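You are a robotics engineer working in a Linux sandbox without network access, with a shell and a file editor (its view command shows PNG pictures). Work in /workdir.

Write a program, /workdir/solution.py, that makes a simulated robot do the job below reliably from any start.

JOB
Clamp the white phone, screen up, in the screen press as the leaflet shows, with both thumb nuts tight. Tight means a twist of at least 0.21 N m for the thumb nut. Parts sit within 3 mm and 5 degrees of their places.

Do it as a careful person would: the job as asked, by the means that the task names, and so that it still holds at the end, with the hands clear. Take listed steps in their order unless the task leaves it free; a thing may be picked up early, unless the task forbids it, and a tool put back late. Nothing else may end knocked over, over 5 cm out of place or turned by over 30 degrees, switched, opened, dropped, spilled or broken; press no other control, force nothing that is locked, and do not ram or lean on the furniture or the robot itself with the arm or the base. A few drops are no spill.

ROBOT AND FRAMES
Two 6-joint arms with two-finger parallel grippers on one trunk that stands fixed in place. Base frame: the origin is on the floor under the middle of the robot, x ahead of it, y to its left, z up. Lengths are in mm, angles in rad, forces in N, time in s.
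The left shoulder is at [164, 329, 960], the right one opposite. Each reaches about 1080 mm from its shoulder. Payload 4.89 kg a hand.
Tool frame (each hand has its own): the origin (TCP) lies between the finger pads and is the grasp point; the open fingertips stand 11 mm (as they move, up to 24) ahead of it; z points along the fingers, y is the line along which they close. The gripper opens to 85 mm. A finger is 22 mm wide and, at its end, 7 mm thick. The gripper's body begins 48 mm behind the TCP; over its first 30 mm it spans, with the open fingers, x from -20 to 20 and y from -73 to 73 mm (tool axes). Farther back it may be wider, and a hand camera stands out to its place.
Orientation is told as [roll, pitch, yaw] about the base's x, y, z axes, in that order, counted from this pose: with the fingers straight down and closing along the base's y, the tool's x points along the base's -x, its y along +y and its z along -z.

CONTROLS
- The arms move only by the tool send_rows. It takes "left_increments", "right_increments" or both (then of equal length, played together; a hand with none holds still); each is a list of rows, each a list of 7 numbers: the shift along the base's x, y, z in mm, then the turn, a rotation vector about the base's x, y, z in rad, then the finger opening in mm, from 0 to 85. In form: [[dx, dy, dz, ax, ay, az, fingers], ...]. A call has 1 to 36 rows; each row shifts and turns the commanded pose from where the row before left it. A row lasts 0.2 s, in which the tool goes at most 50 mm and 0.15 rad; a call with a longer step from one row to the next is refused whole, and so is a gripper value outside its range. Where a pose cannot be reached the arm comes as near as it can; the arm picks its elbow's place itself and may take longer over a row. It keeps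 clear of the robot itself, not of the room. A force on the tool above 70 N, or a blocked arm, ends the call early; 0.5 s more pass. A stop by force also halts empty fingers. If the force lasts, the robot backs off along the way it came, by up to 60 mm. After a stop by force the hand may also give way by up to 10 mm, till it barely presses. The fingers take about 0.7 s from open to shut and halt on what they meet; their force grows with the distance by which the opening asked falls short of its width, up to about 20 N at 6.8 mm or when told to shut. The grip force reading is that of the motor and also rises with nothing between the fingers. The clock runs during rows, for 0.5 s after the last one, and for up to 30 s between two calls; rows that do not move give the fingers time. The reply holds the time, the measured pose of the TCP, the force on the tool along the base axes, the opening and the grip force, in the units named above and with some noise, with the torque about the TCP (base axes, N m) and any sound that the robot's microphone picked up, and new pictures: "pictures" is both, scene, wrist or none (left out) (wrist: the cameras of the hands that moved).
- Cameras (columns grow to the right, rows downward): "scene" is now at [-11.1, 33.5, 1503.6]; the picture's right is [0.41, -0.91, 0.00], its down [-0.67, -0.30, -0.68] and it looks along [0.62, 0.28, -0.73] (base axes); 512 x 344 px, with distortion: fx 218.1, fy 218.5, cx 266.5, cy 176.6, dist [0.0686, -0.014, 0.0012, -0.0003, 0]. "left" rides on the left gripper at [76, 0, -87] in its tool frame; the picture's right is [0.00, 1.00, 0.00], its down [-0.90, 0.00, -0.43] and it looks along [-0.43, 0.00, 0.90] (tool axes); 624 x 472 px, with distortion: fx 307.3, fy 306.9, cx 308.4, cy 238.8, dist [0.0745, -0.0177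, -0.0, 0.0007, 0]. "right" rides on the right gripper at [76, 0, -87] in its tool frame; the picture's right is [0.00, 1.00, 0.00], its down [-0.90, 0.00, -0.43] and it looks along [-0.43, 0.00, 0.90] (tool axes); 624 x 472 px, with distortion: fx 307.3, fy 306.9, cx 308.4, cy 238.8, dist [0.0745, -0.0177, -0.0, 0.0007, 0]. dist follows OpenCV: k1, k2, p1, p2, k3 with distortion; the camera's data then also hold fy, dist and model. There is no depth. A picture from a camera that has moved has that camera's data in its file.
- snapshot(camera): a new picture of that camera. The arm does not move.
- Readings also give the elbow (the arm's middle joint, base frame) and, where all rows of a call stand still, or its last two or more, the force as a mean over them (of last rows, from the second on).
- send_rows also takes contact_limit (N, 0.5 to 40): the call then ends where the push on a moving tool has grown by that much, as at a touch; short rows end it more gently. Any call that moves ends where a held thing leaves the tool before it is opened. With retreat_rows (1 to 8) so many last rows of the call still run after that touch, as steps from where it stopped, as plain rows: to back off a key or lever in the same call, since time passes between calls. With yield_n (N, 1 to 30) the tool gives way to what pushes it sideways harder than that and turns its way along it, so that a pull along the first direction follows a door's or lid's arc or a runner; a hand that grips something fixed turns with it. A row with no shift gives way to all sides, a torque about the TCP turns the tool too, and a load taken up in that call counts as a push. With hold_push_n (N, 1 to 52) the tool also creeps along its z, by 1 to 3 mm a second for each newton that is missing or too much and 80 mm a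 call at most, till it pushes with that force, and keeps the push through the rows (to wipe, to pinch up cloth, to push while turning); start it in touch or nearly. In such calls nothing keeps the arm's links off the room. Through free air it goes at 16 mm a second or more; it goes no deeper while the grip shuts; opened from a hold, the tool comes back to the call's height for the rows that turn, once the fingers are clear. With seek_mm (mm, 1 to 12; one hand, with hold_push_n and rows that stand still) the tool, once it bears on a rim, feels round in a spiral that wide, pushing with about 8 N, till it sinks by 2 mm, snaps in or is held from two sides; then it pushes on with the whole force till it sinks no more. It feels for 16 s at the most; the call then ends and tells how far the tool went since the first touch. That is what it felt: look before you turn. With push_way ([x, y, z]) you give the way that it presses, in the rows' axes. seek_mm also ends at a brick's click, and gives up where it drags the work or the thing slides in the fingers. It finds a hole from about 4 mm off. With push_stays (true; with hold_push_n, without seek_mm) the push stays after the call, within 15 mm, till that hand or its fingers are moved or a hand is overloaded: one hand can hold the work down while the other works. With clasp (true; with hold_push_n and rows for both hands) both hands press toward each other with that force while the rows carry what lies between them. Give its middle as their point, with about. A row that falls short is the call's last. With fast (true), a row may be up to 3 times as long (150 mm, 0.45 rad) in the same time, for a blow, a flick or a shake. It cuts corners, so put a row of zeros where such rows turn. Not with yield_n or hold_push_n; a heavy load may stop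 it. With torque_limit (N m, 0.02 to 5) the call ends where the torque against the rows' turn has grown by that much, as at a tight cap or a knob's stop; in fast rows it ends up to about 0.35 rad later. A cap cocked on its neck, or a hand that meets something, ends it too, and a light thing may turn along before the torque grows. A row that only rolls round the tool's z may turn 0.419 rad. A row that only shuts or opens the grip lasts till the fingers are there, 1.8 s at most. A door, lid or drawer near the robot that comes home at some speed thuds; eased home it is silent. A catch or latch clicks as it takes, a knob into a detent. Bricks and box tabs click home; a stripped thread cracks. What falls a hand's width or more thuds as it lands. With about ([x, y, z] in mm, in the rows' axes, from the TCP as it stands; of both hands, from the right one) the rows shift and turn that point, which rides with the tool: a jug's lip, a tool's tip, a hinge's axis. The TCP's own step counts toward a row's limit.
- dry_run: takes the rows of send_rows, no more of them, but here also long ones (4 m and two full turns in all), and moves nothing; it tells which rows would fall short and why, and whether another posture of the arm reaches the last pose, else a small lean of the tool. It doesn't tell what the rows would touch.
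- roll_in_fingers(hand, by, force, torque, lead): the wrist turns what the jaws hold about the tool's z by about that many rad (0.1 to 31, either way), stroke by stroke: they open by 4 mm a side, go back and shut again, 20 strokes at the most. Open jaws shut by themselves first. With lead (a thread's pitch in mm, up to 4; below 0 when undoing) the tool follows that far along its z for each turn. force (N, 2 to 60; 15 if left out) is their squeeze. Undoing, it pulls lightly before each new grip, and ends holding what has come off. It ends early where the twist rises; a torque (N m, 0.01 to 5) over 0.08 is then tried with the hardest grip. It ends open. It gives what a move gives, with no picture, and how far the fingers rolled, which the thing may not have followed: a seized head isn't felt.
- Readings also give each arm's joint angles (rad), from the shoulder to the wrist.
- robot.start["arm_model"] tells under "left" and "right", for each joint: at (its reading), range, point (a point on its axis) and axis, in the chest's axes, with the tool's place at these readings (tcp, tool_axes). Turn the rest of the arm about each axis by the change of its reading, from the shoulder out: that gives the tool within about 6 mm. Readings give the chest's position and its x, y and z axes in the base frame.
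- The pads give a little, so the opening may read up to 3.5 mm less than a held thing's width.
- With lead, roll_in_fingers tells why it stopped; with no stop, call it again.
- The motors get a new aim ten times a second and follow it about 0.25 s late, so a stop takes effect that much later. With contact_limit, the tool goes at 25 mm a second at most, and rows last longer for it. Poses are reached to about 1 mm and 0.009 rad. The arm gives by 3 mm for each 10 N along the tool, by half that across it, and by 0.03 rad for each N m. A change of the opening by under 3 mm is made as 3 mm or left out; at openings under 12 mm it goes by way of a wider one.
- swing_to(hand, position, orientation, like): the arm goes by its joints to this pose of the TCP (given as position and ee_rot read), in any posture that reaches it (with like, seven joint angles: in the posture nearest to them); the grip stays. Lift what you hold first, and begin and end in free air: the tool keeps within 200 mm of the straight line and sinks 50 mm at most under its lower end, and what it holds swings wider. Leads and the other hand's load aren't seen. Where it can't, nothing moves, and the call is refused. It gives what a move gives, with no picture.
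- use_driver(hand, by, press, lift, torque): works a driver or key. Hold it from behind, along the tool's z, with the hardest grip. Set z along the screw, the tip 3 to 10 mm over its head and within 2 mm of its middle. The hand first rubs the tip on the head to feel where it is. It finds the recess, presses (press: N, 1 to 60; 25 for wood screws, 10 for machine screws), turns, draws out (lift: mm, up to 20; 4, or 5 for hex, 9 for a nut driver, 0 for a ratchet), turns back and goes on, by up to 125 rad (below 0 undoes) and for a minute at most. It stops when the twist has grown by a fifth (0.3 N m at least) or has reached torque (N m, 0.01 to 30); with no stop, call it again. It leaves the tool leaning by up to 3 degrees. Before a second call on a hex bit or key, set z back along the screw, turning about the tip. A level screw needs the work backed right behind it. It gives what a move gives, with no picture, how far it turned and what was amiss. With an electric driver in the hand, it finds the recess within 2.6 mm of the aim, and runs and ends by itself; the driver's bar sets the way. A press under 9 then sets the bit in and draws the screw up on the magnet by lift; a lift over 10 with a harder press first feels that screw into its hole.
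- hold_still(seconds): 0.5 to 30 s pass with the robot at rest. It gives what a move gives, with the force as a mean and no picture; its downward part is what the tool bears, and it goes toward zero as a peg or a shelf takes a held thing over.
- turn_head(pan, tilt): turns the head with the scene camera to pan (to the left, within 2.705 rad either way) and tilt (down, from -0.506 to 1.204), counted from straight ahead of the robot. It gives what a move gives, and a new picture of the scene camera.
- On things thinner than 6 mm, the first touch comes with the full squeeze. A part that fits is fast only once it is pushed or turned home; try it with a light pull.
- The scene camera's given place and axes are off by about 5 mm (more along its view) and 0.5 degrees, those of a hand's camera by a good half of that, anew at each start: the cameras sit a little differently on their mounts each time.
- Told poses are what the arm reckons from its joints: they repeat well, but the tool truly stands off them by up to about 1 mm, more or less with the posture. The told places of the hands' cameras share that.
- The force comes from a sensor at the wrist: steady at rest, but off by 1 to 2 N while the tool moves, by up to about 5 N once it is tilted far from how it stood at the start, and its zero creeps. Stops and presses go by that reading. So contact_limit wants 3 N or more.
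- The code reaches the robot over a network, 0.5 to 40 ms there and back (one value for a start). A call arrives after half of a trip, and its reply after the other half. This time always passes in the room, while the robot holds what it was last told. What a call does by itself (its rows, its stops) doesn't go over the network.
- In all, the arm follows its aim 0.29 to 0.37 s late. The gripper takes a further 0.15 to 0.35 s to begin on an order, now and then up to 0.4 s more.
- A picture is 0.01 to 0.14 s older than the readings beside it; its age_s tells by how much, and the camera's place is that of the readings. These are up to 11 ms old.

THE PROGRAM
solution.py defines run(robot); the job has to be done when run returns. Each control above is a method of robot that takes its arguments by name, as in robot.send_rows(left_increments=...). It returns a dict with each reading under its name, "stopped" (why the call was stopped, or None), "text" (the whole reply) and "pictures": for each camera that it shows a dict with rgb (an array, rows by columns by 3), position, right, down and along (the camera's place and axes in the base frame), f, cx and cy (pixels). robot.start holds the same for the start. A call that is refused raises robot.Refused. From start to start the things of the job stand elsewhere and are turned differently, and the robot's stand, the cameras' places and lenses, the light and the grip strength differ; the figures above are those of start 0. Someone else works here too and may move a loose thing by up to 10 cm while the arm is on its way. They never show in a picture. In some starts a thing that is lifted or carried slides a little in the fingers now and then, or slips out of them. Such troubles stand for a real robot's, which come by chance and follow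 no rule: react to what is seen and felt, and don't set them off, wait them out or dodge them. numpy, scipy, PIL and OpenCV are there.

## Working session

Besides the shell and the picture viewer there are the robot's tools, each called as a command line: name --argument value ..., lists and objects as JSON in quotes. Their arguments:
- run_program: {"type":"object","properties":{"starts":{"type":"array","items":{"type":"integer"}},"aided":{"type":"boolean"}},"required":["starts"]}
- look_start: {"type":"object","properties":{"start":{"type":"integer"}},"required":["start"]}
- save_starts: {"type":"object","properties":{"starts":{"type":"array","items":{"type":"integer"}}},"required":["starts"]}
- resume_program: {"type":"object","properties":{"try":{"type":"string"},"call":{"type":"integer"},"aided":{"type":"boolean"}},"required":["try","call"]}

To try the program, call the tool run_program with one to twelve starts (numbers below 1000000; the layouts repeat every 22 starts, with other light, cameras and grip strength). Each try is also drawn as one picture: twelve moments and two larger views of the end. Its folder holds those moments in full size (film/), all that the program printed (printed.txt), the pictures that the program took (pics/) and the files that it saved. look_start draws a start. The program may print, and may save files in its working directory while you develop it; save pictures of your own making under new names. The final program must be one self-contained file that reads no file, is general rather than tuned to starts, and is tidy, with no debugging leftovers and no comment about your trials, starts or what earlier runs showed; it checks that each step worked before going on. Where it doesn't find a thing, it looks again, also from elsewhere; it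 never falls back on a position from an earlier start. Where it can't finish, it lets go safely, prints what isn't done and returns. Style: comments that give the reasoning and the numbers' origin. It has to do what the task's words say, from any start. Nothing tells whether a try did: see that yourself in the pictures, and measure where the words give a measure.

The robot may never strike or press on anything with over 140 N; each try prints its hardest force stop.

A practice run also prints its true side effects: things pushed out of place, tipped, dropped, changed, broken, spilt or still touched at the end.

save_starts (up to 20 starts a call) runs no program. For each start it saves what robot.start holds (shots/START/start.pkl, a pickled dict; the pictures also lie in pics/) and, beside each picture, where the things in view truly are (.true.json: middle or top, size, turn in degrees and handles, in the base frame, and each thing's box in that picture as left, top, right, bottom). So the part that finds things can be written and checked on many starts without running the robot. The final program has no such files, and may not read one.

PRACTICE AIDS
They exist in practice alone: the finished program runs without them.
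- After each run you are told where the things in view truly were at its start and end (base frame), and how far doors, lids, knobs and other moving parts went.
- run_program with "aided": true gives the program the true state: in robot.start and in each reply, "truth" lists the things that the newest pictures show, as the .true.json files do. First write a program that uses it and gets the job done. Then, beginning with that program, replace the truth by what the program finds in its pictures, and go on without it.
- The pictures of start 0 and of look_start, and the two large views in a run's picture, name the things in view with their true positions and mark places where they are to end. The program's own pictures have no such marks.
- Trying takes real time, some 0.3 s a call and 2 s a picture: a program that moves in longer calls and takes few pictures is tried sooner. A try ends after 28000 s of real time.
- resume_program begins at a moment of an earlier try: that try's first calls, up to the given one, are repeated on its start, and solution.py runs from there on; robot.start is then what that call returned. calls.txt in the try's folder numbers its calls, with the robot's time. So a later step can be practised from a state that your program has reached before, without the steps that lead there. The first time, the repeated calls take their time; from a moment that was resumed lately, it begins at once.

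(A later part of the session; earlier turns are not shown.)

```bash
cd /workdir && cat src/2_vision.py
```

```text
# ------------------------------------------------------------------------------ vision

# Hue ranges in degrees, wide enough for the cameras' colour casts.
HUES = {"red": (-15, 17), "orange": (19, 37), "yellow": (37, 66), "green": (82, 140),
        "table": (165, 204), "blue": (210, 268),
        "brass": (35, 140), "copper": (17, 90)}  # nut and bar with the sides that mirror the bench
# For a part's face: what the whole part looks like from any side, and what else looks so.
NEUTRALS = ("black", "grey", "neutral")
ANY_SIDE = {"green": ("green", ("yellow",)), "red": ("red", ()),
            "neutral": ("neutral", NEUTRALS), "grey": ("neutral", NEUTRALS),
            "orange": ("copper", ("yellow",)), "yellow": ("brass", ("yellow", "green"))}


class View:
    """One picture with its camera. told is the camera's pose as the robot gives it."""

    def __init__(self, picture):
        self.rgb = picture["rgb"].astype(np.float32)
        self.lens = np.array([[picture["f"], 0, picture["cx"]],
                              [0, picture.get("fy", picture["f"]), picture["cy"]], [0, 0, 1]])
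        self.dist = np.array(picture.get("dist", np.zeros(5)), float)
        axes = np.array([picture["right"], picture["down"], picture["along"]]).T
        self.told = pose(picture["position"], Rotation.from_matrix(axes).as_rotvec())
        self.T = self.told
        self.hand = []  # (shape, pose) of the gripper, where it is in the picture
        self.maps = {}

    def pixels(self, points):
        """Pixels of points in the camera's frame; the clips keep far ones from folding back."""
        x, y = np.clip(points[:, :2] / np.maximum(points[:, 2:], 1e-3), -3, 3).T
        k1, k2, p1, p2, k3 = self.dist
        r2 = np.minimum(x * x + y * y, 3.5)
        swell = 1 + r2 * (k1 + r2 * (k2 + r2 * k3))
        u = x * swell + 2 * p1 * x * y + p2 * (r2 + 2 * x * x)
        v = y * swell + 2 * p2 * x * y + p1 * (r2 + 2 * y * y)
        return np.stack([u, v], 1) * self.lens.diagonal()[:2] + self.lens[:2, 2]

    def project(self, T, points):
        return self.pixels(apply(inv(self.T) @ T, points))

    def rays(self, uv):
        flat = cv2.undistortPoints(np.asarray(uv, float).reshape(-1, 1, 2), self.lens, self.dist)
        return np.c_[flat.reshape(-1, 2), np.ones(len(flat))] @ self.T[:3, :3].T

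    def on_plane(self, uv, frame, z):
        """Where pixels lie on the plane at height z of a frame, in that frame."""
        eye, rays = apply(inv(frame), self.T[:3, 3]), self.rays(uv) @ frame[:3, :3]
        return (eye + rays * (z - eye[2]) / np.minimum(rays[:, 2:], -0.05))[:, :2]

    def grid(self, frame, xs, ys, z):
        """Pixels of a level grid in a frame, with rows along ys and columns along xs."""
        x, y = np.meshgrid(xs, ys)
        uv = self.project(frame, np.c_[x.ravel(), y.ravel(), np.full(x.size, z)])
        return uv.reshape(*x.shape, 2)

    def inside(self, uv, margin=0):
        size = np.array(self.rgb.shape[1::-1])
        return ((uv >= margin) & (uv <= size - 1 - margin)).all(-1)

    def likeness(self, stuff):
        """How much each pixel looks like that stuff, from 0 to 1."""
        if stuff not in self.maps:
            smooth = cv2.GaussianBlur(self.rgb, (0, 0), 0.7)
            hue, saturation, value = cv2.split(cv2.cvtColor(smooth, cv2.COLOR_RGB2HSV))
            chroma = saturation * value
            if stuff in HUES:
                low, high = HUES[stuff]
                beyond = np.abs((hue - (low + high) / 2 + 180) % 360 - 180) - (high - low) / 2
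                like = ramp(beyond, 3, -3) * ramp(saturation, 0.18, 0.32) * ramp(chroma, 10, 24)
            elif stuff == "black":
                like = ramp(value, 110, 70) * ramp(chroma, 36, 20)
            elif stuff == "grey":
                like = ramp(value, 55, 85) * ramp(saturation, 0.32, 0.2)
            else:  # neutral: the phone's screen is black, or white where it mirrors a lamp
                like = np.maximum(self.likeness("black"), ramp(saturation, 0.32, 0.2))
            self.maps[stuff] = like.astype(np.float32)
        return self.maps[stuff]

    def uncovered(self, things, grow=3):
        """1 at the pixels that show neither the gripper nor one of these things, else 0."""
        mask = np.ones(self.rgb.shape[:2], np.uint8)
        for shape, T in things + self.hand:
            for solid in shape.solids:
                rim = outline(self, solid, T, step=12)
                if rim:
                    cv2.fillPoly(mask, [np.round(rim[1]).astype(np.int32)], 0)
        return cv2.erode(mask, np.ones((2 * grow + 1,) * 2, np.uint8)).astype(np.float32)


def sample(image, uv, border=cv2.BORDER_CONSTANT):
    uv = uv.astype(np.float32)
    return cv2.remap(image, uv[..., 0], uv[..., 1], cv2.INTER_LINEAR, borderMode=border)


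def outline(view, solid, T, step=4):
    """A solid's silhouette, every few pixels: own points, pixels, outward normals, depths."""
    to_camera = inv(view.T) @ T
    seen = apply(to_camera, solid.corners)
    ahead = seen[:, 2] > 5
    if ahead.sum() < 3:
        return None
    corners, seen = solid.corners[ahead], seen[ahead]
    flat = seen[:, :2] / seen[:, 2:] * view.lens[0, 0]
    a = cv2.convexHull(flat.astype(np.float32), returnPoints=False).ravel()
    b = np.roll(a, -1)
    length = norm(flat[b] - flat[a], axis=1) + 1e-9
    ends = np.cumsum(length)
    count = int(np.clip(ends[-1] / step, 32, 500))
    along = (np.arange(count) + 0.5) * ends[-1] / count
    side = np.searchsorted(ends, along)
    a, b, share = a[side], b[side], 1 - (ends[side] - along) / length[side]
    share = share * seen[a, 2] / (share * seen[a, 2] + (1 - share) * seen[b, 2])  # perspective
    run = corners[b] - corners[a]
    points = corners[a] + run * share[:, None]
    here = apply(to_camera, points)
    uv = view.pixels(here)
    du, dv = (view.pixels(apply(to_camera, points + 1e-3 * run)) - uv).T
    return points, uv, np.stack([dv, -du], 1) / (np.hypot(du, dv)[:, None] + 1e-12), here[:, 2]


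def first_hit(view, uv, things):
    """Depth and stuff of the nearest known solid at each pixel."""
    rays, depth, stuff = view.rays(uv), np.full(len(uv), np.inf), np.full(len(uv), "", "U8")
    for shape, T in things:
        eye, own_rays = apply(inv(T), view.T[:3, 3]), rays @ T[:3, :3]
        passing = norm(np.cross(own_rays, eye), axis=1) / norm(own_rays, axis=1)
        near = np.flatnonzero(passing < norm(shape.corners, axis=1).max())
        for solid in shape.solids:
            run = solid.entry(eye, own_rays[near])
            nearer = run < depth[near]
            depth[near[nearer]], stuff[near[nearer]] = run[nearer], solid.stuff
    return depth, stuff


class Edges:
    """The picture's edges within reach pixels of where a shape's outline should be.

    A long reach goes by likeness alone, which is hard to mislead; a short one goes by the
    colours on both sides of the outline, which is good to a tenth of a pixel.
    """

    def __init__(self, view, shape, T, things, reach):
        self.view, self.count, self.share = view, 0, 0.0
        rims = [(outline(view, s, T, 2 if s.stuff == "hole" else 4), s.stuff)
                for s in shape.solids if s.traced and (reach < 4 or s.stuff != "screen")]
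        rims = [(*rim, np.full(len(rim[0]), stuff, "U8")) for rim, stuff in rims if rim]
        if not rims:
            return
        points, uv, normal, depth, stuff = (np.concatenate(column) for column in zip(*rims))
        # Keep what is in sight, with the same stuff within and a different one beyond.
        keep, everything = view.inside(uv, 5), things + view.hand + [(shape, T)]
        behind, hit = first_hit(view, uv - 2 * normal, everything)
        keep &= ((hit == stuff) | (hit == "screen") & (stuff == "neutral")) & (behind > depth - 15)
        glare = sample(view.rgb, (uv - 3 * normal)[None])[0, :, 0] > 100
        keep &= ~(glare & (stuff == "screen"))
        for gap in (1, 4):
            behind, hit = first_hit(view, uv + gap * normal, everything)
            keep &= (hit != stuff) & (behind > depth - 10) & (hit != "steel") & (hit != "hand")
        self.count, self.share = keep.sum(), keep[stuff != "screen"].mean()
        if not self.count:
            return
        self.points, uv, self.normal, stuff = points[keep], uv[keep], normal[keep], stuff[keep]
        steps = np.arange(-reach - 4, reach + 4.1, 0.5)
        lines = uv[:, None] + steps[:, None] * self.normal[:, None]
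        slope = (self.by_likeness(lines, stuff, shape.stuff) if reach > 4 and shape is not PHONE
                 else self.by_colour(lines, stuff, steps))
        favour = (np.abs(steps) <= reach) * np.exp(-0.5 * (steps / reach) ** 2)
        peaks = slope * (slope == maximum_filter1d(slope, 3)) * favour
        best = np.argmax(peaks, axis=1).clip(1, len(steps) - 2)
        before, peak, after = (slope[np.arange(self.count), best + k] for k in (-1, 0, 1))
        self.weight = ramp(peak, 0.3, 1) * (peaks.max(1) > 0)
        offset = steps[best] + 0.25 * (after - before) / np.maximum(2 * peak - before - after, 1e-9)
        self.found = uv + np.where(self.weight > 0, offset, 0)[:, None] * self.normal

    def by_likeness(self, lines, stuff, around_holes):
        profile = np.zeros(lines.shape[:2])
        for kind in set(stuff):
            like = -self.view.likeness(around_holes) if kind == "hole" else self.view.likeness(kind)
            profile[stuff == kind] = sample(like, lines[stuff == kind], cv2.BORDER_REPLICATE)
        return -gaussian_filter1d(profile, 4, order=1, mode="nearest") / 0.06  # 1: a clear step

    def by_colour(self, lines, stuff, steps):
        colours = sample(self.view.rgb, lines, cv2.BORDER_REPLICATE)
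        inner = colours[:, np.abs(steps + 2.75) < 1].mean(1)
        change = colours[:, np.abs(steps - 2.75) < 1].mean(1) - inner
        # Shade on a coloured thing scales its colour, so that kind of change counts little.
        own = inner / (norm(inner, axis=1, keepdims=True) + 1e-6)
        shade = own * (change * own).sum(1, keepdims=True)
        change -= 0.9 * np.isin(stuff, ("red", "green", "blue"))[:, None] * shade
        change /= norm(change, axis=1, keepdims=True) + 1e-6
        # The phone's rim is too thin to take its colour; it has more red than all around it.
        change[stuff == "screen"], change[stuff == "neutral"] = (1, 0, 0), (-1, 0, 0)
        profile = (colours * change[:, None]).sum(2)
        return gaussian_filter1d(profile, 1.8, order=1, mode="nearest") / 3  # 1: 20 grey levels

    def misfit(self, T):
        return ((self.view.project(T, self.points) - self.found) * self.normal).sum(1)


def solve(misfit, weight, start, spread, reach):
    """Robust least squares; each unknown is expected within its spread of zero.

    Points along one edge err together, so each counts as if good to 1.5 pixels only.
    """
    x, scale = start / spread, max(0.4, reach / 4)
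    for _ in range(5):
        error = misfit(x * spread)
        rates = np.array([misfit((x + 1e-3 * unit) * spread) - error
                          for unit in np.eye(len(x))]) / 1e-3
        pull = rates * weight / (1 + (error / scale) ** 2) / 1.5 ** 2
        x = x - np.linalg.solve(pull @ rates.T + np.eye(len(x)), pull @ error + x)
    return x * spread


# How far a pose may be from its guess: along and about the thing's own x, y and z.
LYING = np.array([20, 20, 0.4, 0.003, 0.003, 0.3])
ANYHOW = np.array([20, 20, 10, 0.2, 0.2, 0.3])
FIXED = np.array([0.4, 0.4, 0.3, 0.0015, 0.0015, 0.0015])
HELD = np.array([10, 1, 3, 0.015, 0.15, 0.02])
NOT_SLID = np.array([2, 1, 0.4, 0.015, 0.01, 0.02])
ON_STUD = np.array([0.3, 0.3, 5, 0.005, 0.005, 0.005])
FAR, NEAR, FINE = (14, 10, 6, 3, 2), (6, 3, 2), (3, 2)  # the reach of each round, in pixels


class Fit:
    """A shape's pose, fitted to its edges in some views.

    share is how much of the outline was in sight, match how much of that was met.
    """

    def __init__(self, views, shape, guess, things, spread, reaches=NEAR):
        self.T, self.share, self.match = guess, 0.0, 0.0
        spread = spread * (1, 1, 1, 1, 1, 1e-6 if shape.round else 1)
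        x = np.zeros(6)
        for reach in reaches:
            edges = [e for e in (Edges(v, shape, self.T, things, reach) for v in views) if e.count]
            if not edges:
                return

            def misfit(x):
                T = guess @ pose(x[:3], x[3:])
                return np.concatenate([e.misfit(T) for e in edges])

            weight = np.concatenate([e.weight for e in edges])
            x = solve(misfit, weight, x, spread, reach)
            self.T = guess @ pose(x[:3], x[3:])
        self.share = max(e.share for e in edges)
        self.match = np.mean((weight > 0.2) * ramp(np.abs(misfit(x)), 1.4, 0.6))

    @property
    def good(self):
        return self.share > 0.3 and self.match > 0.6


def matches(evidence, seen, xs, ys, template, reach, angles):
    """Slide and turn a template over a map: the peaks as (score, x, y, angle), best first.

    A perfect match scores 1, and still does with a quarter of it hidden.
    """
    cell = xs[1] - xs[0]
    span = cell * np.arange(-np.ceil(reach / cell), np.ceil(reach / cell) + 1)
    x, y = np.meshgrid(span, span)
    best, turned = np.zeros_like(evidence), np.zeros_like(evidence)
    for angle in angles:
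        cos, sin = np.cos(angle), np.sin(angle)
        within, around = template(x * cos + y * sin, y * cos - x * sin)
        kernel = (within / within.sum() - around / around.sum()).astype(np.float32) / 2
        total, share = (cv2.filter2D(image, -1, k, borderType=cv2.BORDER_CONSTANT)
                        for image, k in ((evidence, kernel), (seen, np.abs(kernel))))
        score = total / np.maximum(share, 0.75)
        turned[score > best], best = angle, np.maximum(best, score)
    rows, columns = np.nonzero((best == cv2.dilate(best, np.ones((13, 13)))) & (best > 0.3))
    return sorted(zip(best[rows, columns], xs[columns], ys[rows], turned[rows, columns]))[::-1]


def spot(view, shape, frame, things, heights=(0,), least=0.6):
    """Rough poses at which a shape may lie level at these heights of a frame, best first."""
    free, like = view.uncovered(things), view.likeness(shape.stuff)
    pixels = 3 * np.argwhere((cv2.erode(like, np.ones((3, 3))) * free)[::3, ::3] > 0.5)[:, ::-1]
    half_length, half_width, top = shape.face
    eye = apply(inv(frame), view.T[:3, 3])

    def template(x, y):
        beyond = (np.hypot(x, y) - half_length if shape.round
                  else np.maximum(np.abs(x) - half_length, np.abs(y) - half_width))
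        return (beyond < 0) & (beyond > -10), (beyond > 2) & (beyond < 10)

    found = []
    for height in heights if len(pixels) else ():
        plan = view.on_plane(pixels, frame, height + top)
        plan = plan[norm(plan - eye[:2], axis=1) < 1.8 * (eye[2] - height)]  # not too flat a view
        if len(plan):
            xs, ys = (np.arange(low - 30, high + 30, 2.5)
                      for low, high in zip(plan.min(0), plan.max(0)))
            uv = view.grid(frame, xs, ys, height + top)
            peaks = matches(sample((2 * like - 1) * free, uv), sample(free, uv), xs, ys, template,
                            np.hypot(half_length, half_width) + 12,
                            [0] if shape.round else np.arange(0, np.pi, 4 / half_length))
            found += [(score, frame @ pose((x, y, height), angle * UP))
                      for score, x, y, angle in peaks if score > least]
    return [T for _, T in sorted(found, key=lambda entry: -entry[0])]


def darkness(view, T, things):
    """The darkest fifth of the phone's or plate's face at T against the bench; NaN if hidden.

    Both are of one size. The plate gives 0.65 or more, the screen 0.3 or less unless it glares.
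    """
    uv = view.grid(T, np.linspace(-58, 58, 20), np.linspace(-23, 23, 9), 9)
    free, bench = sample(view.uncovered(things), uv) > 0.99, view.likeness("table") > 0.5
    if free.mean() < 0.4 or not bench.any():
        return np.nan
    value = view.rgb.max(2)
    return np.percentile(sample(value, uv)[free], 20) / np.median(value[bench])


class Silhouettes:
    """Finds a tumbled part, whose face may be hidden, by its silhouette in several views.

    Each view comes with a map that is above 0 where it may show the part, below where not.
    """

    def __init__(self, views, maps, shape):
        self.views, self.maps, self.shape = views, maps, shape
        self.hull = shape.corners[ConvexHull(shape.corners).vertices]

    def sums(self, T):
        """The maps' sum over the part's silhouettes, and their area."""
        total, area = 0.0, 1.0
        for view, values in zip(self.views, self.maps):
            uv = view.project(T, self.hull)
            low = np.clip(uv.min(0), 0, None).astype(int)
            high = np.clip(uv.max(0) + 2, 0, None).astype(int)
            patch = values[low[1]:high[1], low[0]:high[0]]
            if patch.size:
                mask = np.zeros(patch.shape, np.uint8)
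                rim = cv2.convexHull(np.round(16 * (uv - low)).astype(np.int32))
                count = cv2.countNonZero(cv2.fillConvexPoly(mask, rim, 1, shift=4))
                total, area = total + count * cv2.mean(patch, mask)[0], area + count
        return total, area

    def filled(self, T):
        return np.divide(*self.sums(T))

    def best(self, frame, near, rolls):
        """The best pose near a point of a frame, rolled about its x within those bounds."""
        shape, reach = self.shape, 15 + self.shape.length / 4
        slope = 0 if shape.round else np.arcsin(STUD_TOP / shape.length)

        def placed(x):
            turn = Rotation.from_euler("xyz", x[3:]).as_rotvec()
            return frame @ pose(x[:3], turn) @ pose(-shape.middle)

        bounds = [*np.add.outer(near, (-reach, reach)), (2, STUD_TOP + 15),
                  rolls, (-slope, slope), (-np.pi, np.pi)]
        found = differential_evolution(lambda x: -self.sums(placed(x))[0], bounds, tol=0.002,
                                       popsize=20, maxiter=120, polish=False)
        return placed(found.x)
```

```bash
cd /workdir && cat src/3_arm.py
```

```text
# --------------------------------------------------------------------------------- arm

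class Setback(Exception):
    """A step did not work, but it can be tried again after a new look."""


class Failure(Exception):
    """The job cannot be finished."""


class Arm:
    """One arm: its readings, its geometry, and moves along given poses."""

    AIM_STEP, TURN_STEP = 1.0, 0.5 * DEGREE  # the motors take their aim in steps of this size

    def __init__(self, robot, hand):
        self.robot, self.hand = robot, hand
        model = robot.start["arm_model"][hand]
        joint, across = np.array(model["point"]), np.array(model["axis"][1])
        self.base = joint[0] + robot.start["chest position"]
        self.links = sum(norm(np.cross(joint[b] - joint[a], across)) for a, b in ((1, 3), (3, 4)))
        self.forearm_aside, self.wrist_aside = (joint[4:6] - joint[0]) @ across
        self.knuckle = abs((joint[6] - joint[5]) @ model["axis"][5])
        self.tool = (model["tcp"] - joint[5]) @ model["tool_axes"][2]
        self.note(robot.start)
        self.aim, self.fingers = self.T, min(self.opening, 85.0)

    def note(self, reply):
        turn = Rotation.from_euler("xyz", reply[self.hand + "_ee_rot"]).as_rotvec()
        self.T = pose(reply[self.hand + "_position"], turn) @ FINGERS_DOWN
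        self.opening = reply[self.hand + "_opening"]
        self.force = np.array(reply[self.hand + "_force"])
        self.torque = np.array(reply[self.hand + "_ft_torque"])

    def stance(self, T):
        """A pose as the arm makes it.

        Gives [swing of the shoulder, the wrist's distance, the TCP's height, the three wrist
        angles], where the forearm ends, and how much more the elbow could stretch.
        """
        wrist = T[:3, 3] - self.tool * T[:3, 2] - self.base
        swing = np.arctan2(wrist[1], wrist[0]) - np.arcsin(
            np.clip(self.wrist_aside / norm(wrist[:2]), -1, 1))
        out, across, _ = pose(turn=swing * UP)[:3, :3].T
        pitch = np.arctan2(T[:3, 2] @ out, -T[2, 2])
        lean = np.arcsin(np.clip(T[:3, 2] @ across, -1, 1))
        knuckle = out * np.cos(pitch) + UP * np.sin(pitch)
        twist = np.arctan2(-knuckle @ T[:3, 1], -knuckle @ T[:3, 0])
        wrist = wrist - self.knuckle * knuckle
        forearm_end = self.base + wrist + (self.forearm_aside - self.wrist_aside) * across
        slack = self.links - np.hypot(wrist @ out, wrist[2])
        return np.array([swing, wrist @ out, T[2, 3], pitch, lean, twist]), forearm_end, slack

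    def from_stance(self, stance):
        """The pose of a stance, drawn in where the elbow would have to be quite straight."""
        swing, distance, height, pitch, lean, twist = stance
        hand = (pose(turn=(0, -pitch, 0)) @ pose((self.knuckle, 0, 0), (lean, 0, 0))
                @ pose((0, 0, -self.tool), twist * UP) @ FINGERS_DOWN)
        rise = height - hand[2, 3] - self.base[2]
        distance = min(distance, np.sqrt(max((self.links - 3) ** 2 - rise ** 2, 0)))
        return pose(self.base, swing * UP) @ pose((distance, self.wrist_aside, rise)) @ hand

    def cramped(self, T):
        """From 0 to 1 as the hand points back toward the robot or in under its own forearm."""
        pitch, lean = self.stance(T)[0][3:5]
        return ramp(min(pitch, lean * np.sign(self.wrist_aside)), -0.3, -1)

    def follow(self, poses, speed=25.0, spin=0.13, rest=1, **limit):
        """Go straight from pose to pose at speed mm a row. False if a given limit ended it."""
        rows, at = [], self.aim
        for T in poses:
            shift, turn = T[:3, 3] - at[:3, 3], turn_between(at, T)
            count = max(1, int(np.ceil(max(norm(shift) / speed, norm(turn) / spin))))
            rows += [(np.r_[shift, turn] / count).tolist() + [self.fingers]] * count
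            at = T
        rows += [[0.0] * 6 + [self.fingers]] * rest
        for first in range(0, len(rows), 36):
            reply = self.robot.send_rows(**{self.hand + "_increments": rows[first:first + 36]},
                                         **limit)
            self.note(reply)
            if reply["stopped"]:
                self.aim = self.T
                if limit and "asked" in reply["stopped"]:
                    return False
                raise Setback(reply["stopped"])
        self.aim = at
        if norm(at[:3, 3] - self.T[:3, 3]) > 8 or norm(turn_between(at, self.T)) > 0.06:
            self.aim = self.T
            raise Setback("the arm fell short")
        return True

    def shift(self, by, **options):
        return self.follow([moved(self.aim, by)], **options)

    def settle(self, goal):
        """Step the aim till the measured pose is the nearest one that the motors can take."""
        for _ in range(3):
            shift, turn = goal[:3, 3] - self.T[:3, 3], turn_between(self.T, goal)
            shift[np.abs(shift) < 0.55 * self.AIM_STEP] = 0
            turn[np.abs(turn) < 0.65 * self.TURN_STEP] = 0
            if not shift.any() and not turn.any():
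                return
            self.follow([moved(self.aim, shift, turn)])

    def set_fingers(self, opening):
        if opening != self.fingers:
            self.fingers = float(opening)
            self.follow([])

    def roll(self, **how):
        """Turn a nut along its thread; gives the angle rolled, and why it stopped if it did."""
        reply = self.robot.roll_in_fingers(hand=self.hand, lead=THREAD_LEAD, **how)
        self.note(reply)
        self.aim, self.fingers = self.T, float(np.clip(self.opening, 0, 85))
        return reply["fingers rolled"], reply["stopped"] or ""


def hand_points(*openings):
    """Points over the gripper and its camera (tool frame), and the gap that each must keep."""
    fingers, body = [], []
    for opening, j in itertools.product(openings, (-1, 1)):
        end, half = fingertip(opening), opening / 2
        for back, thick in ((0, 7), (5, 8.5), (10, 10), (20, 13), (30, 14)):
            fingers += box(np.linspace(-11, 11, 5), j * (half + np.linspace(0, thick, 3)),
                           (end - back,))
        body += box((-15, 0, 15), j * (half + np.linspace(0, 31, 4)), (end - 38,))
    body += box((-20, -7, 7, 20), np.linspace(-73, 73, 12), (-48, -78))
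    body += [(x, y, z) for x, y in circle(45, count=16) for z in (-80, *range(-110, -300, -45))]
    body += box(np.linspace(52, 102, 5), np.linspace(-22, 22, 4), (-76, -112))  # the camera
    return np.array(fingers + body), np.r_[np.full(len(fingers), 0.3), np.full(len(body), 8.0)]
```

```bash
cd /workdir && cat src/4_bench.py && cat src/9_debug.py && cat dev/x_drop.py
```

```text
# ------------------------------------------------------------------------------- bench

ALL_HEIGHTS = (0, 12, 25, 40, 55, 70)  # where a part can come to lie: bench, base, stack, studs


class Bench:
    """What is known of the workplace.

    frame is the press's pose: x along it to the right, y away from the robot, z = 0 on the
    bench top. The maps are laid out in that frame.
    """

    XS, YS = np.arange(-640.0, 640, 2), np.arange(-400.0, 440, 2)
    STRANGER_HEIGHT = 32  # taken for what is no part of the kit: the tray stands 28 mm high

    def __init__(self, frame):
        self.frame, self.leaflet = frame, None
        self.loose, self.seated = {}, {}  # poses by name; a part in neither has to be found
        self.cover = np.zeros((len(self.YS), len(self.XS)), np.int8)  # bare 1, covered -1
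        self.once_bare = np.zeros_like(self.cover, np.uint8)
        self.left = self.right = self.front = 0.0

    def things(self, without=None):
        known = [(PRESS, self.frame)] + ([] if self.leaflet is None else [(LEAFLET, self.leaflet)])
        return known + [(PARTS[name], T) for name, T in {**self.loose, **self.seated}.items()
                        if name != without]

    def local(self, T):
        return inv(self.frame) @ T

    def note(self, name, T):
        """Keep where a part was found; None says that it was not."""
        self.loose.pop(name, None)
        if T is not None:
            self.loose[name] = T

    def find_leaflet(self, views):
        """Find the leaflet by its lower edge: white margin behind, bench before and beside."""
        def template(x, y):
            return ((np.abs(x) < 210) & (np.abs(y - 8) < 6),
                    (np.abs(x) < 245) & (np.abs(y) < 14) & ((y < -2) | (np.abs(x) > 216)))

        ys, total, seen = np.arange(0.0, 330, 2), 0, 0
        for view in views:
            uv, free = view.grid(self.frame, self.XS, ys, 0), view.uncovered([(PRESS, self.frame)])
            total = total + sample((view.likeness("grey") - view.likeness("table")) * free, uv)
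            seen = seen + sample(free, uv)
        for _, x, y, angle in matches(total / np.maximum(seen, 1), np.minimum(seen, 1), self.XS, ys,
                                      template, 250, np.arange(-30, 31, 1.5) * DEGREE)[:1]:
            self.leaflet = self.frame @ pose((x, y, 0), angle * UP)

    def sketch(self, view):
        """First map of the bench top, from the scene camera."""
        colours = sample(view.rgb, view.grid(self.frame, self.XS, self.YS, 0))
        hue, saturation, value = cv2.split(cv2.cvtColor(cv2.blur(colours, (3, 3)),
                                                        cv2.COLOR_RGB2HSV))
        low, high = HUES["table"]
        bare = (hue > low) & (hue < high) & (saturation > 0.25) & (value > 60)
        by_press = np.hypot(*np.meshgrid(self.XS, self.YS)) < 180
        bare &= np.abs(hue - np.median(hue[bare & by_press])) < 8  # the arms' caps are bluer
        self.cover[bare] = self.once_bare[bare] = 1
        self.find_edges()

    def find_edges(self):
        """The bench's front and ends; an end counts as far off if the top runs off the map."""
        bare = cv2.morphologyEx((self.cover > 0).astype(np.uint8), cv2.MORPH_OPEN, np.ones((5, 5)))
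        rows = [self.XS[row > 0] for row in bare[np.abs(self.YS + 60) < 170] if row.any()]
        columns = [self.YS[line > 0] for line in bare.T[np.abs(self.XS) < 280] if line.any()]
        self.left = -2000 if bare[:, :10].any() else np.percentile([r[0] for r in rows], 30)
        self.right = 2000 if bare[:, -10:].any() else np.percentile([r[-1] for r in rows], 70)
        self.front = np.percentile([line[0] for line in columns], 30)

    def search(self, view, name, heights=(0,)):
        """The pose of a part anywhere in a view, or None."""
        shape, others, best = PARTS[name], self.things(name), (0, None)
        guesses = [T for T in spot(view, shape, self.frame, others, heights) if self.may_hold(T)]
        if shape is PHONE:
            guesses = [T for T in guesses[:30] if darkness(view, T, others) < 0.4]
        elif shape is PLATE:
            guesses = [T for T in guesses[:30] if darkness(view, T, others) > 0.5]
        for guess in guesses[:1 + 2 * len(heights)]:
            tries = [(0, ANYHOW)] if len(heights) > 1 else []
            if abs(self.local(guess)[2, 3]) < 1:
                tries.append((0.08, LYING))  # lying flat on the bench is the likelier pose
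            for bonus, spread in tries:
                fit = Fit([view], shape, guess, others, spread, FAR)
                if (fit.good and fit.share > 0.55 and fit.match + bonus > best[0]
                        and self.may_hold(fit.T)):
                    best = (fit.match + bonus, fit.T)
        return best[1]

    def may_hold(self, T):
        x, y, z = self.local(T)[:3, 3]
        return self.left < x < self.right and y > self.front - 25 and -9 < z < 90

    def traces(self, view, name):
        """1 where a pixel looks like the part and nothing known does, -1 where it cannot be it."""
        stuff, alike = ANY_SIDE[PARTS[name].stuff]
        known = [(GUIDES_AND_STUDS, self.frame), *self.things(name)]
        free = view.uncovered([thing for thing in known if thing[0].stuff in ("paper", *alike)], 2)
        # A part that fell is on the press or where the bench was once bare, not in the tray.
        ground = cv2.erode(cv2.dilate(self.once_bare, np.ones((21, 21))), np.ones((29, 29)))
        pixels = np.argwhere(free >= 0)[:, ::-1]
        cells = (view.on_plane(pixels, self.frame, 0) - (self.XS[0], self.YS[0])) / 2
        free *= sample(ground, cells.reshape(*free.shape, 2))
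        like = view.likeness(stuff)
        behind = np.maximum(view.likeness("table"), view.likeness("blue"))  # these hide nothing
        return like * free - (1 - like) * np.maximum(behind, 0.3) * view.uncovered([])

    def glimpse(self, views, name):
        """A level pose at the largest trace of a part in these views, or None."""
        best = (6 * PARTS[name].length, None)  # square mm: less than it shows even edge on
        for view in views:
            traces = cv2.morphologyEx((self.traces(view, name) > 0.5).astype(np.uint8),
                                      cv2.MORPH_OPEN, np.ones((5, 5)))
            _, _, sizes, middles = cv2.connectedComponentsWithStats(traces)
            for pixels, uv in zip(sizes[1:, cv2.CC_STAT_AREA], middles[1:]):
                T = self.frame @ pose((*view.on_plane(uv, self.frame, 25)[0], 20))
                area = pixels * (apply(inv(view.T), T[:3, 3])[2] / view.lens[0, 0]) ** 2
                if area > best[0]:
                    best = (area, T)
        return best[1]

    def triangulate(self, views, name, guess):
        """The pose of a part that may lie anyhow near a guess, from several sides; or None."""
        shape, others = PARTS[name], self.things(name)
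        silhouettes = Silhouettes(views, [self.traces(view, name) for view in views], shape)
        rolls = [(0, 1.7), (1.5, np.pi)] if shape is NUT else [(-1.6, 1.6)] * 2
        tumbled = [silhouettes.best(self.frame, self.local(guess)[:2, 3], roll) for roll in rolls]
        level = [self.search(view, name, ALL_HEIGHTS) for view in views]
        fits = [Fit(views, NUT_FROM_BELOW if shape is NUT and T[2, 2] < 0 else shape, T, others,
                    ANYHOW / 3) for T in (guess, *tumbled, *level) if T is not None]
        if any(fit.good for fit in fits):
            return max(fits, key=lambda fit: fit.good * fit.match).T
        T = max(tumbled, key=silhouettes.sums)
        return T if silhouettes.filled(T) > 0.5 else None

    def observe(self, view, but=None):
        """Bring the loose parts and the map up to date from a picture of the hand camera."""
        for name, T in list(self.loose.items()):
            if name != but and norm(T[:3, 3] - view.T[:3, 3]) < 420:
                shape, others = PARTS[name], self.things(name)
                fit = Fit([view], shape, T, others, LYING, NEAR)
                if (fit.share > 0.4 and fit.match < 0.45
                        or shape is PLATE and darkness(view, T, others) < 0.3):
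                    del self.loose[name]
                elif fit.share > 0.55 and fit.good:
                    self.loose[name] = fit.T
        for name in PARTS:
            if name != but and name not in self.loose and name not in self.seated:
                self.note(name, self.search(view, name))
        uv = view.grid(self.frame, self.XS, self.YS, 0)
        x, y, z = self.local(view.T)[:3, 3]
        steep = np.hypot(*np.meshgrid(self.XS - x, self.YS - y)) < 1.3 * z
        in_view, beside_parts, seen = (
            steep & (sample(view.uncovered(things, grow=5), uv) > 0.99)
            for things in ([], [(PARTS[name], T) for name, T in self.loose.items()], self.things()))
        self.cover[in_view & ~beside_parts & (self.cover < 0)] = 0  # a known part covered it
        self.cover[seen] = np.where(sample(view.likeness("table"), uv) > 0.3, 1, -1)[seen]
        self.once_bare[self.cover > 0] = 1
        for shape, T in self.things():
            cv2.fillConvexPoly(self.once_bare, self.plan(shape, T) // 2, 1)

    def plan(self, shape, T):
        return cv2.convexHull(self.cells(apply(self.local(T), shape.corners)))

    def cells(self, points):
        """Column and row in the height map (1 mm cells) of points in the bench's frame."""
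        cells = np.round(points[:, :2] - (self.XS[0], self.YS[0])).astype(np.int32)
        return np.clip(cells, 0, (2 * len(self.XS) - 1, 2 * len(self.YS) - 1))

    def heights(self, without=None, grow=2):
        """How high things stand on each square mm, each grown sideways by grow mm."""
        covered = (self.cover < 0) & (self.YS[:, None] > self.front + 12)
        covered = cv2.resize(covered.astype(np.uint8), None, fx=2, fy=2,
                             interpolation=cv2.INTER_NEAREST)
        for shape, T in self.things():
            cv2.fillConvexPoly(covered, self.plan(shape, T), 0)
            cv2.polylines(covered, [self.plan(shape, T)], True, 0, 9)
        covered = cv2.morphologyEx(covered, cv2.MORPH_OPEN, np.ones((9, 9)))  # specks, shadows
        ground = covered.astype(np.float32) * self.STRANGER_HEIGHT
        for shape, T in self.things(without):
            own = inv(T) @ self.frame
            for solid in shape.solids:
                cells = self.cells(apply(self.local(T), solid.corners))
                (c0, r0), (c1, r1) = cells.min(0), cells.max(0) + 1
                x, y = np.meshgrid(np.arange(c0, c1) + self.XS[0], np.arange(r0, r1) + self.YS[0])
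                sky = apply(own, np.dstack([x, y, np.full(x.shape, 500)]))
                patch = ground[r0:r1, c0:c1]
                np.maximum(patch, 500 - solid.entry(sky, -own[:3, 2]), out=patch)
        for column, row in self.cells(np.array([(-STUD_X, 0), (STUD_X, 0)])):
            patch = ground[row - 6:row + 7, column - 6:column + 7]  # as wide as the hand's
            np.maximum(patch, STUD_TOP, out=patch)  # points lie apart, so that none misses it
        return cv2.dilate(ground, np.ones((2 * grow + 1,) * 2, np.uint8))

    def headroom(self, ground, T, points, gaps=0):
        """By how much points that ride with T could sink before one of them loses its gap."""
        here = apply(self.local(T), points)
        columns, rows = self.cells(here).T
        return (here[:, 2] - ground[rows, columns] - gaps).min()

    def sideroom(self, points):
        """How far points stay within the bench's ends, beyond which a wall may stand."""
        x = apply(inv(self.frame), points)[..., 0]
        return min(np.min(x) - self.left, self.right - np.max(x))



# ---- DEV ONLY
import pickle, time, functools, traceback
np.set_printoptions(precision=2, suppress=True, linewidth=200)
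_log = []; _calls = []; _clock = [0]; _t0 = time.time()
def LOG(*a):
    _log.append(f'{_clock[0]:6.1f} #{len(_calls):<3d} ' + ' '.join(str(x) for x in a))
def _s(T): return f'{T[:3,3]} {np.degrees(Rotation.from_matrix(T[:3,:3]).as_euler("xyz")).round(1)}'
class _Proxy:
    def __init__(s, r): s._r = r; s.start = r.start; s.Refused = r.Refused
    def __getattr__(s, n):
        f = getattr(s._r, n)
        def g(**k):
            o = f(**k); _calls.append((n, k, {a: b for a, b in o.items() if a != 'pictures'})); _clock[0] = o.get('clock', _clock[0])
            h = 'left' if 'left_increments' in k or k.get('hand') == 'left' else 'right'
            extra = [l for l in o['text'].split('\n') if not l.startswith(('left', 'right', 'chest', 'head', 'clock', 'taken', 'stops so'))]
            if extra or 'contact_limit' in k or n == 'hold_still':
                LOG('   ', n, {a: b for a, b in k.items() if 'incr' not in a and a != 'hand'}, [e[:24] + '.. as asked' if 'as was asked' in e else e[:130] for e in extra], o.get(h + '_position'), o.get(h + '_ee_rot') if n != 'send_rows' else '', 'F', o.get(h + '_force'), 'T', o.get(h + '_ft_torque'), o.get(h + '_opening'))
            return o
        return g
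def _wrap(cls, name, after):
    f = getattr(cls, name)
    @functools.wraps(f)
    def g(self, *a, **k):
        try: r = f(self, *a, **k)
        except (Setback, Failure) as e:
            if not hasattr(e, 'seen'): e.seen = 1; LOG('!!', name, str(e)[:120])
            raise
        m = after(self, r, *a, **k)
        if m: LOG(name, m)
        return r
    setattr(cls, name, g)
def _b(j): b = j.bench; return f'press {_s(b.frame)} leaflet {None if b.leaflet is None else _s(b.local(b.leaflet))} edges {b.left} {b.right} {b.front}'
_wrap(Job, 'find_press', lambda j, r: j.arm.hand + ' ' + _b(j))
_wrap(Job, 'measure_press', lambda j, r: _b(j) + ' cam ' + _s(j.camera_error))
_wrap(Job, 'survey', lambda j, r, *a: f'{a} edges {j.bench.left} {j.bench.right} {j.bench.front} ' + '; '.join(f'{n[:9]} {T[:3,3].round()}' for n, T in j.bench.loose.items()))
_wrap(Job, 'locate', lambda j, r, n, *a: f'{n} {_s(j.bench.loose[n])} local {_s(j.bench.local(j.bench.loose[n]))}')
_wrap(Job, 'pick', lambda j, r, n, *a: f'{n} exact={a[0].exact} askew={a[0].askew} cost {a[0].cost:.1f} w {a[0].width:.1f} stance {np.degrees(j.arm.stance(j.arm.T)[0][3:]).round()} grasp {_s(inv(j.as_picked) @ FINGERS_DOWN)} open {j.arm.opening} slack {j.arm.stance(j.arm.T)[2]:.0f} side {j.sideroom(j.arm.T, hand_points(60)[0]):.0f}')
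_fit = Fit.__init__; _last = [None]
def _fi(s, *a, **k): _fit(s, *a, **k); _last[0] = s
Fit.__init__ = _fi
_wrap(Job, 'measure_held', lambda j, r, *a: f'slid {_s(inv(j.as_picked) @ j.in_hand)} at {_s(j.bench.local(r[1]))} m {_last[0].match:.2f}')
for _n in ('set_in', 'nudge', 'put_aside', 'recover', 'mount', 'run_down', 'tighten', 'inspect', 'withdraw'):
    _wrap(Job, _n, lambda j, r, *a: f'{a} done {"" if r is None else r}')
for _n in ('travel', 'look_at', 'line_up'):
    _wrap(Job, _n, lambda j, r, *a, **k: None)
_wrap(Bench, 'triangulate', lambda b, r, v, n, g: f'{n} guess {b.local(g)[:3,3]} -> {None if r is None else _s(b.local(r))}')
_wrap(Job, 'push_poses', lambda j, r, n, a, l, g: f'touch {_s(j.bench.local(a))} {l} mm {r and _s(j.bench.local(r[0]) @ FINGERS_DOWN)}')
_wrap(Job, 'most_level', lambda j, r, *a: _s(r))
_states = {}
def _keep(j, r):
    b = j.bench; _states[len(_calls)] = dict(tool=j.arm.T, opening=j.arm.opening, frame=b.frame, cam=j.camera_error, loose=dict(b.loose), seated=dict(b.seated), leaflet=b.leaflet, held=j.held, in_hand=j.in_hand, as_picked=j.as_picked, edges=(b.left, b.right, b.front))
_wrap(Job, 'picture', _keep)
_run = run
def run(robot):
    _log.clear(); _calls.clear()
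    try: _run(_Proxy(robot))
    except Exception:
        LOG(traceback.format_exc()); raise
    finally:
        LOG('real', round(time.time() - _t0), 'cpu', round(time.process_time()))
        open('log.txt', 'w').write('\n'.join(_log) + '\n')
        pickle.dump(_states, open('states.pkl', 'wb'))

# ---- DEV: deliberate drops near the press, to practise recovery
_D = dict(armed=None, count={}, rng=None, job=None)
_set_in = Job.set_in; _follow = Arm.follow
DROPS = {n: 1 for n in STACK}; DROPS.update({n: 1 for n in NUTS})
def _si(j, name):
    if _D['rng'] is None: _D['rng'] = np.random.default_rng(int(abs(j.bench.frame[:3, 3].sum()) * 1000))
    if _D['count'].get(name, 0) < DROPS[name]:
        _D['count'][name] = _D['count'].get(name, 0) + 1; _D['armed'] = name; _D['job'] = j
    return _set_in(j, name)
def _fo(arm, poses, **k):
    if not _D['armed'] or len(poses) < 4: return _follow(arm, poses, **k)
    j = _D['job']; name = _D['armed']; _D['armed'] = None
    dense = []
    for i, (a, b) in enumerate(zip(poses, poses[1:])):
        n = int(norm((b - a)[:3, 3]) / 4) + 1
        dense += [(i, moved(a, (b - a)[:3, 3] * s / n, turn_between(a, b) * s / n)) for s in range(1, n + 1)]
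    def near(T):
        p = np.abs(apply(j.bench.local(T @ j.in_hand), PARTS[name].underside())); return ((p[:, 0] < 112) & (p[:, 1] < 46)).any()
    zone = [d for d in dense if near(d[1])]
    i, T = zone[int(_D['rng'].random() * len(zone) * 0.85)]
    LOG('DROP', name, _s(j.bench.local(T @ j.in_hand)))
    _follow(arm, poses[:i + 1] + [T], rest=0)
    arm.set_fingers(PARTS[name].width + 5); arm.set_fingers(0)
    raise Setback('practice drop')
Job.set_in = _si; Arm.follow = _fo
_is = Job.is_seated
Job.is_seated = lambda j, n, T, spare=2.0: _is(j, n, T, 9.2 if n in NUTS else spare)
Job.tighten = lambda j: True
Job.inspect = lambda j: True
```

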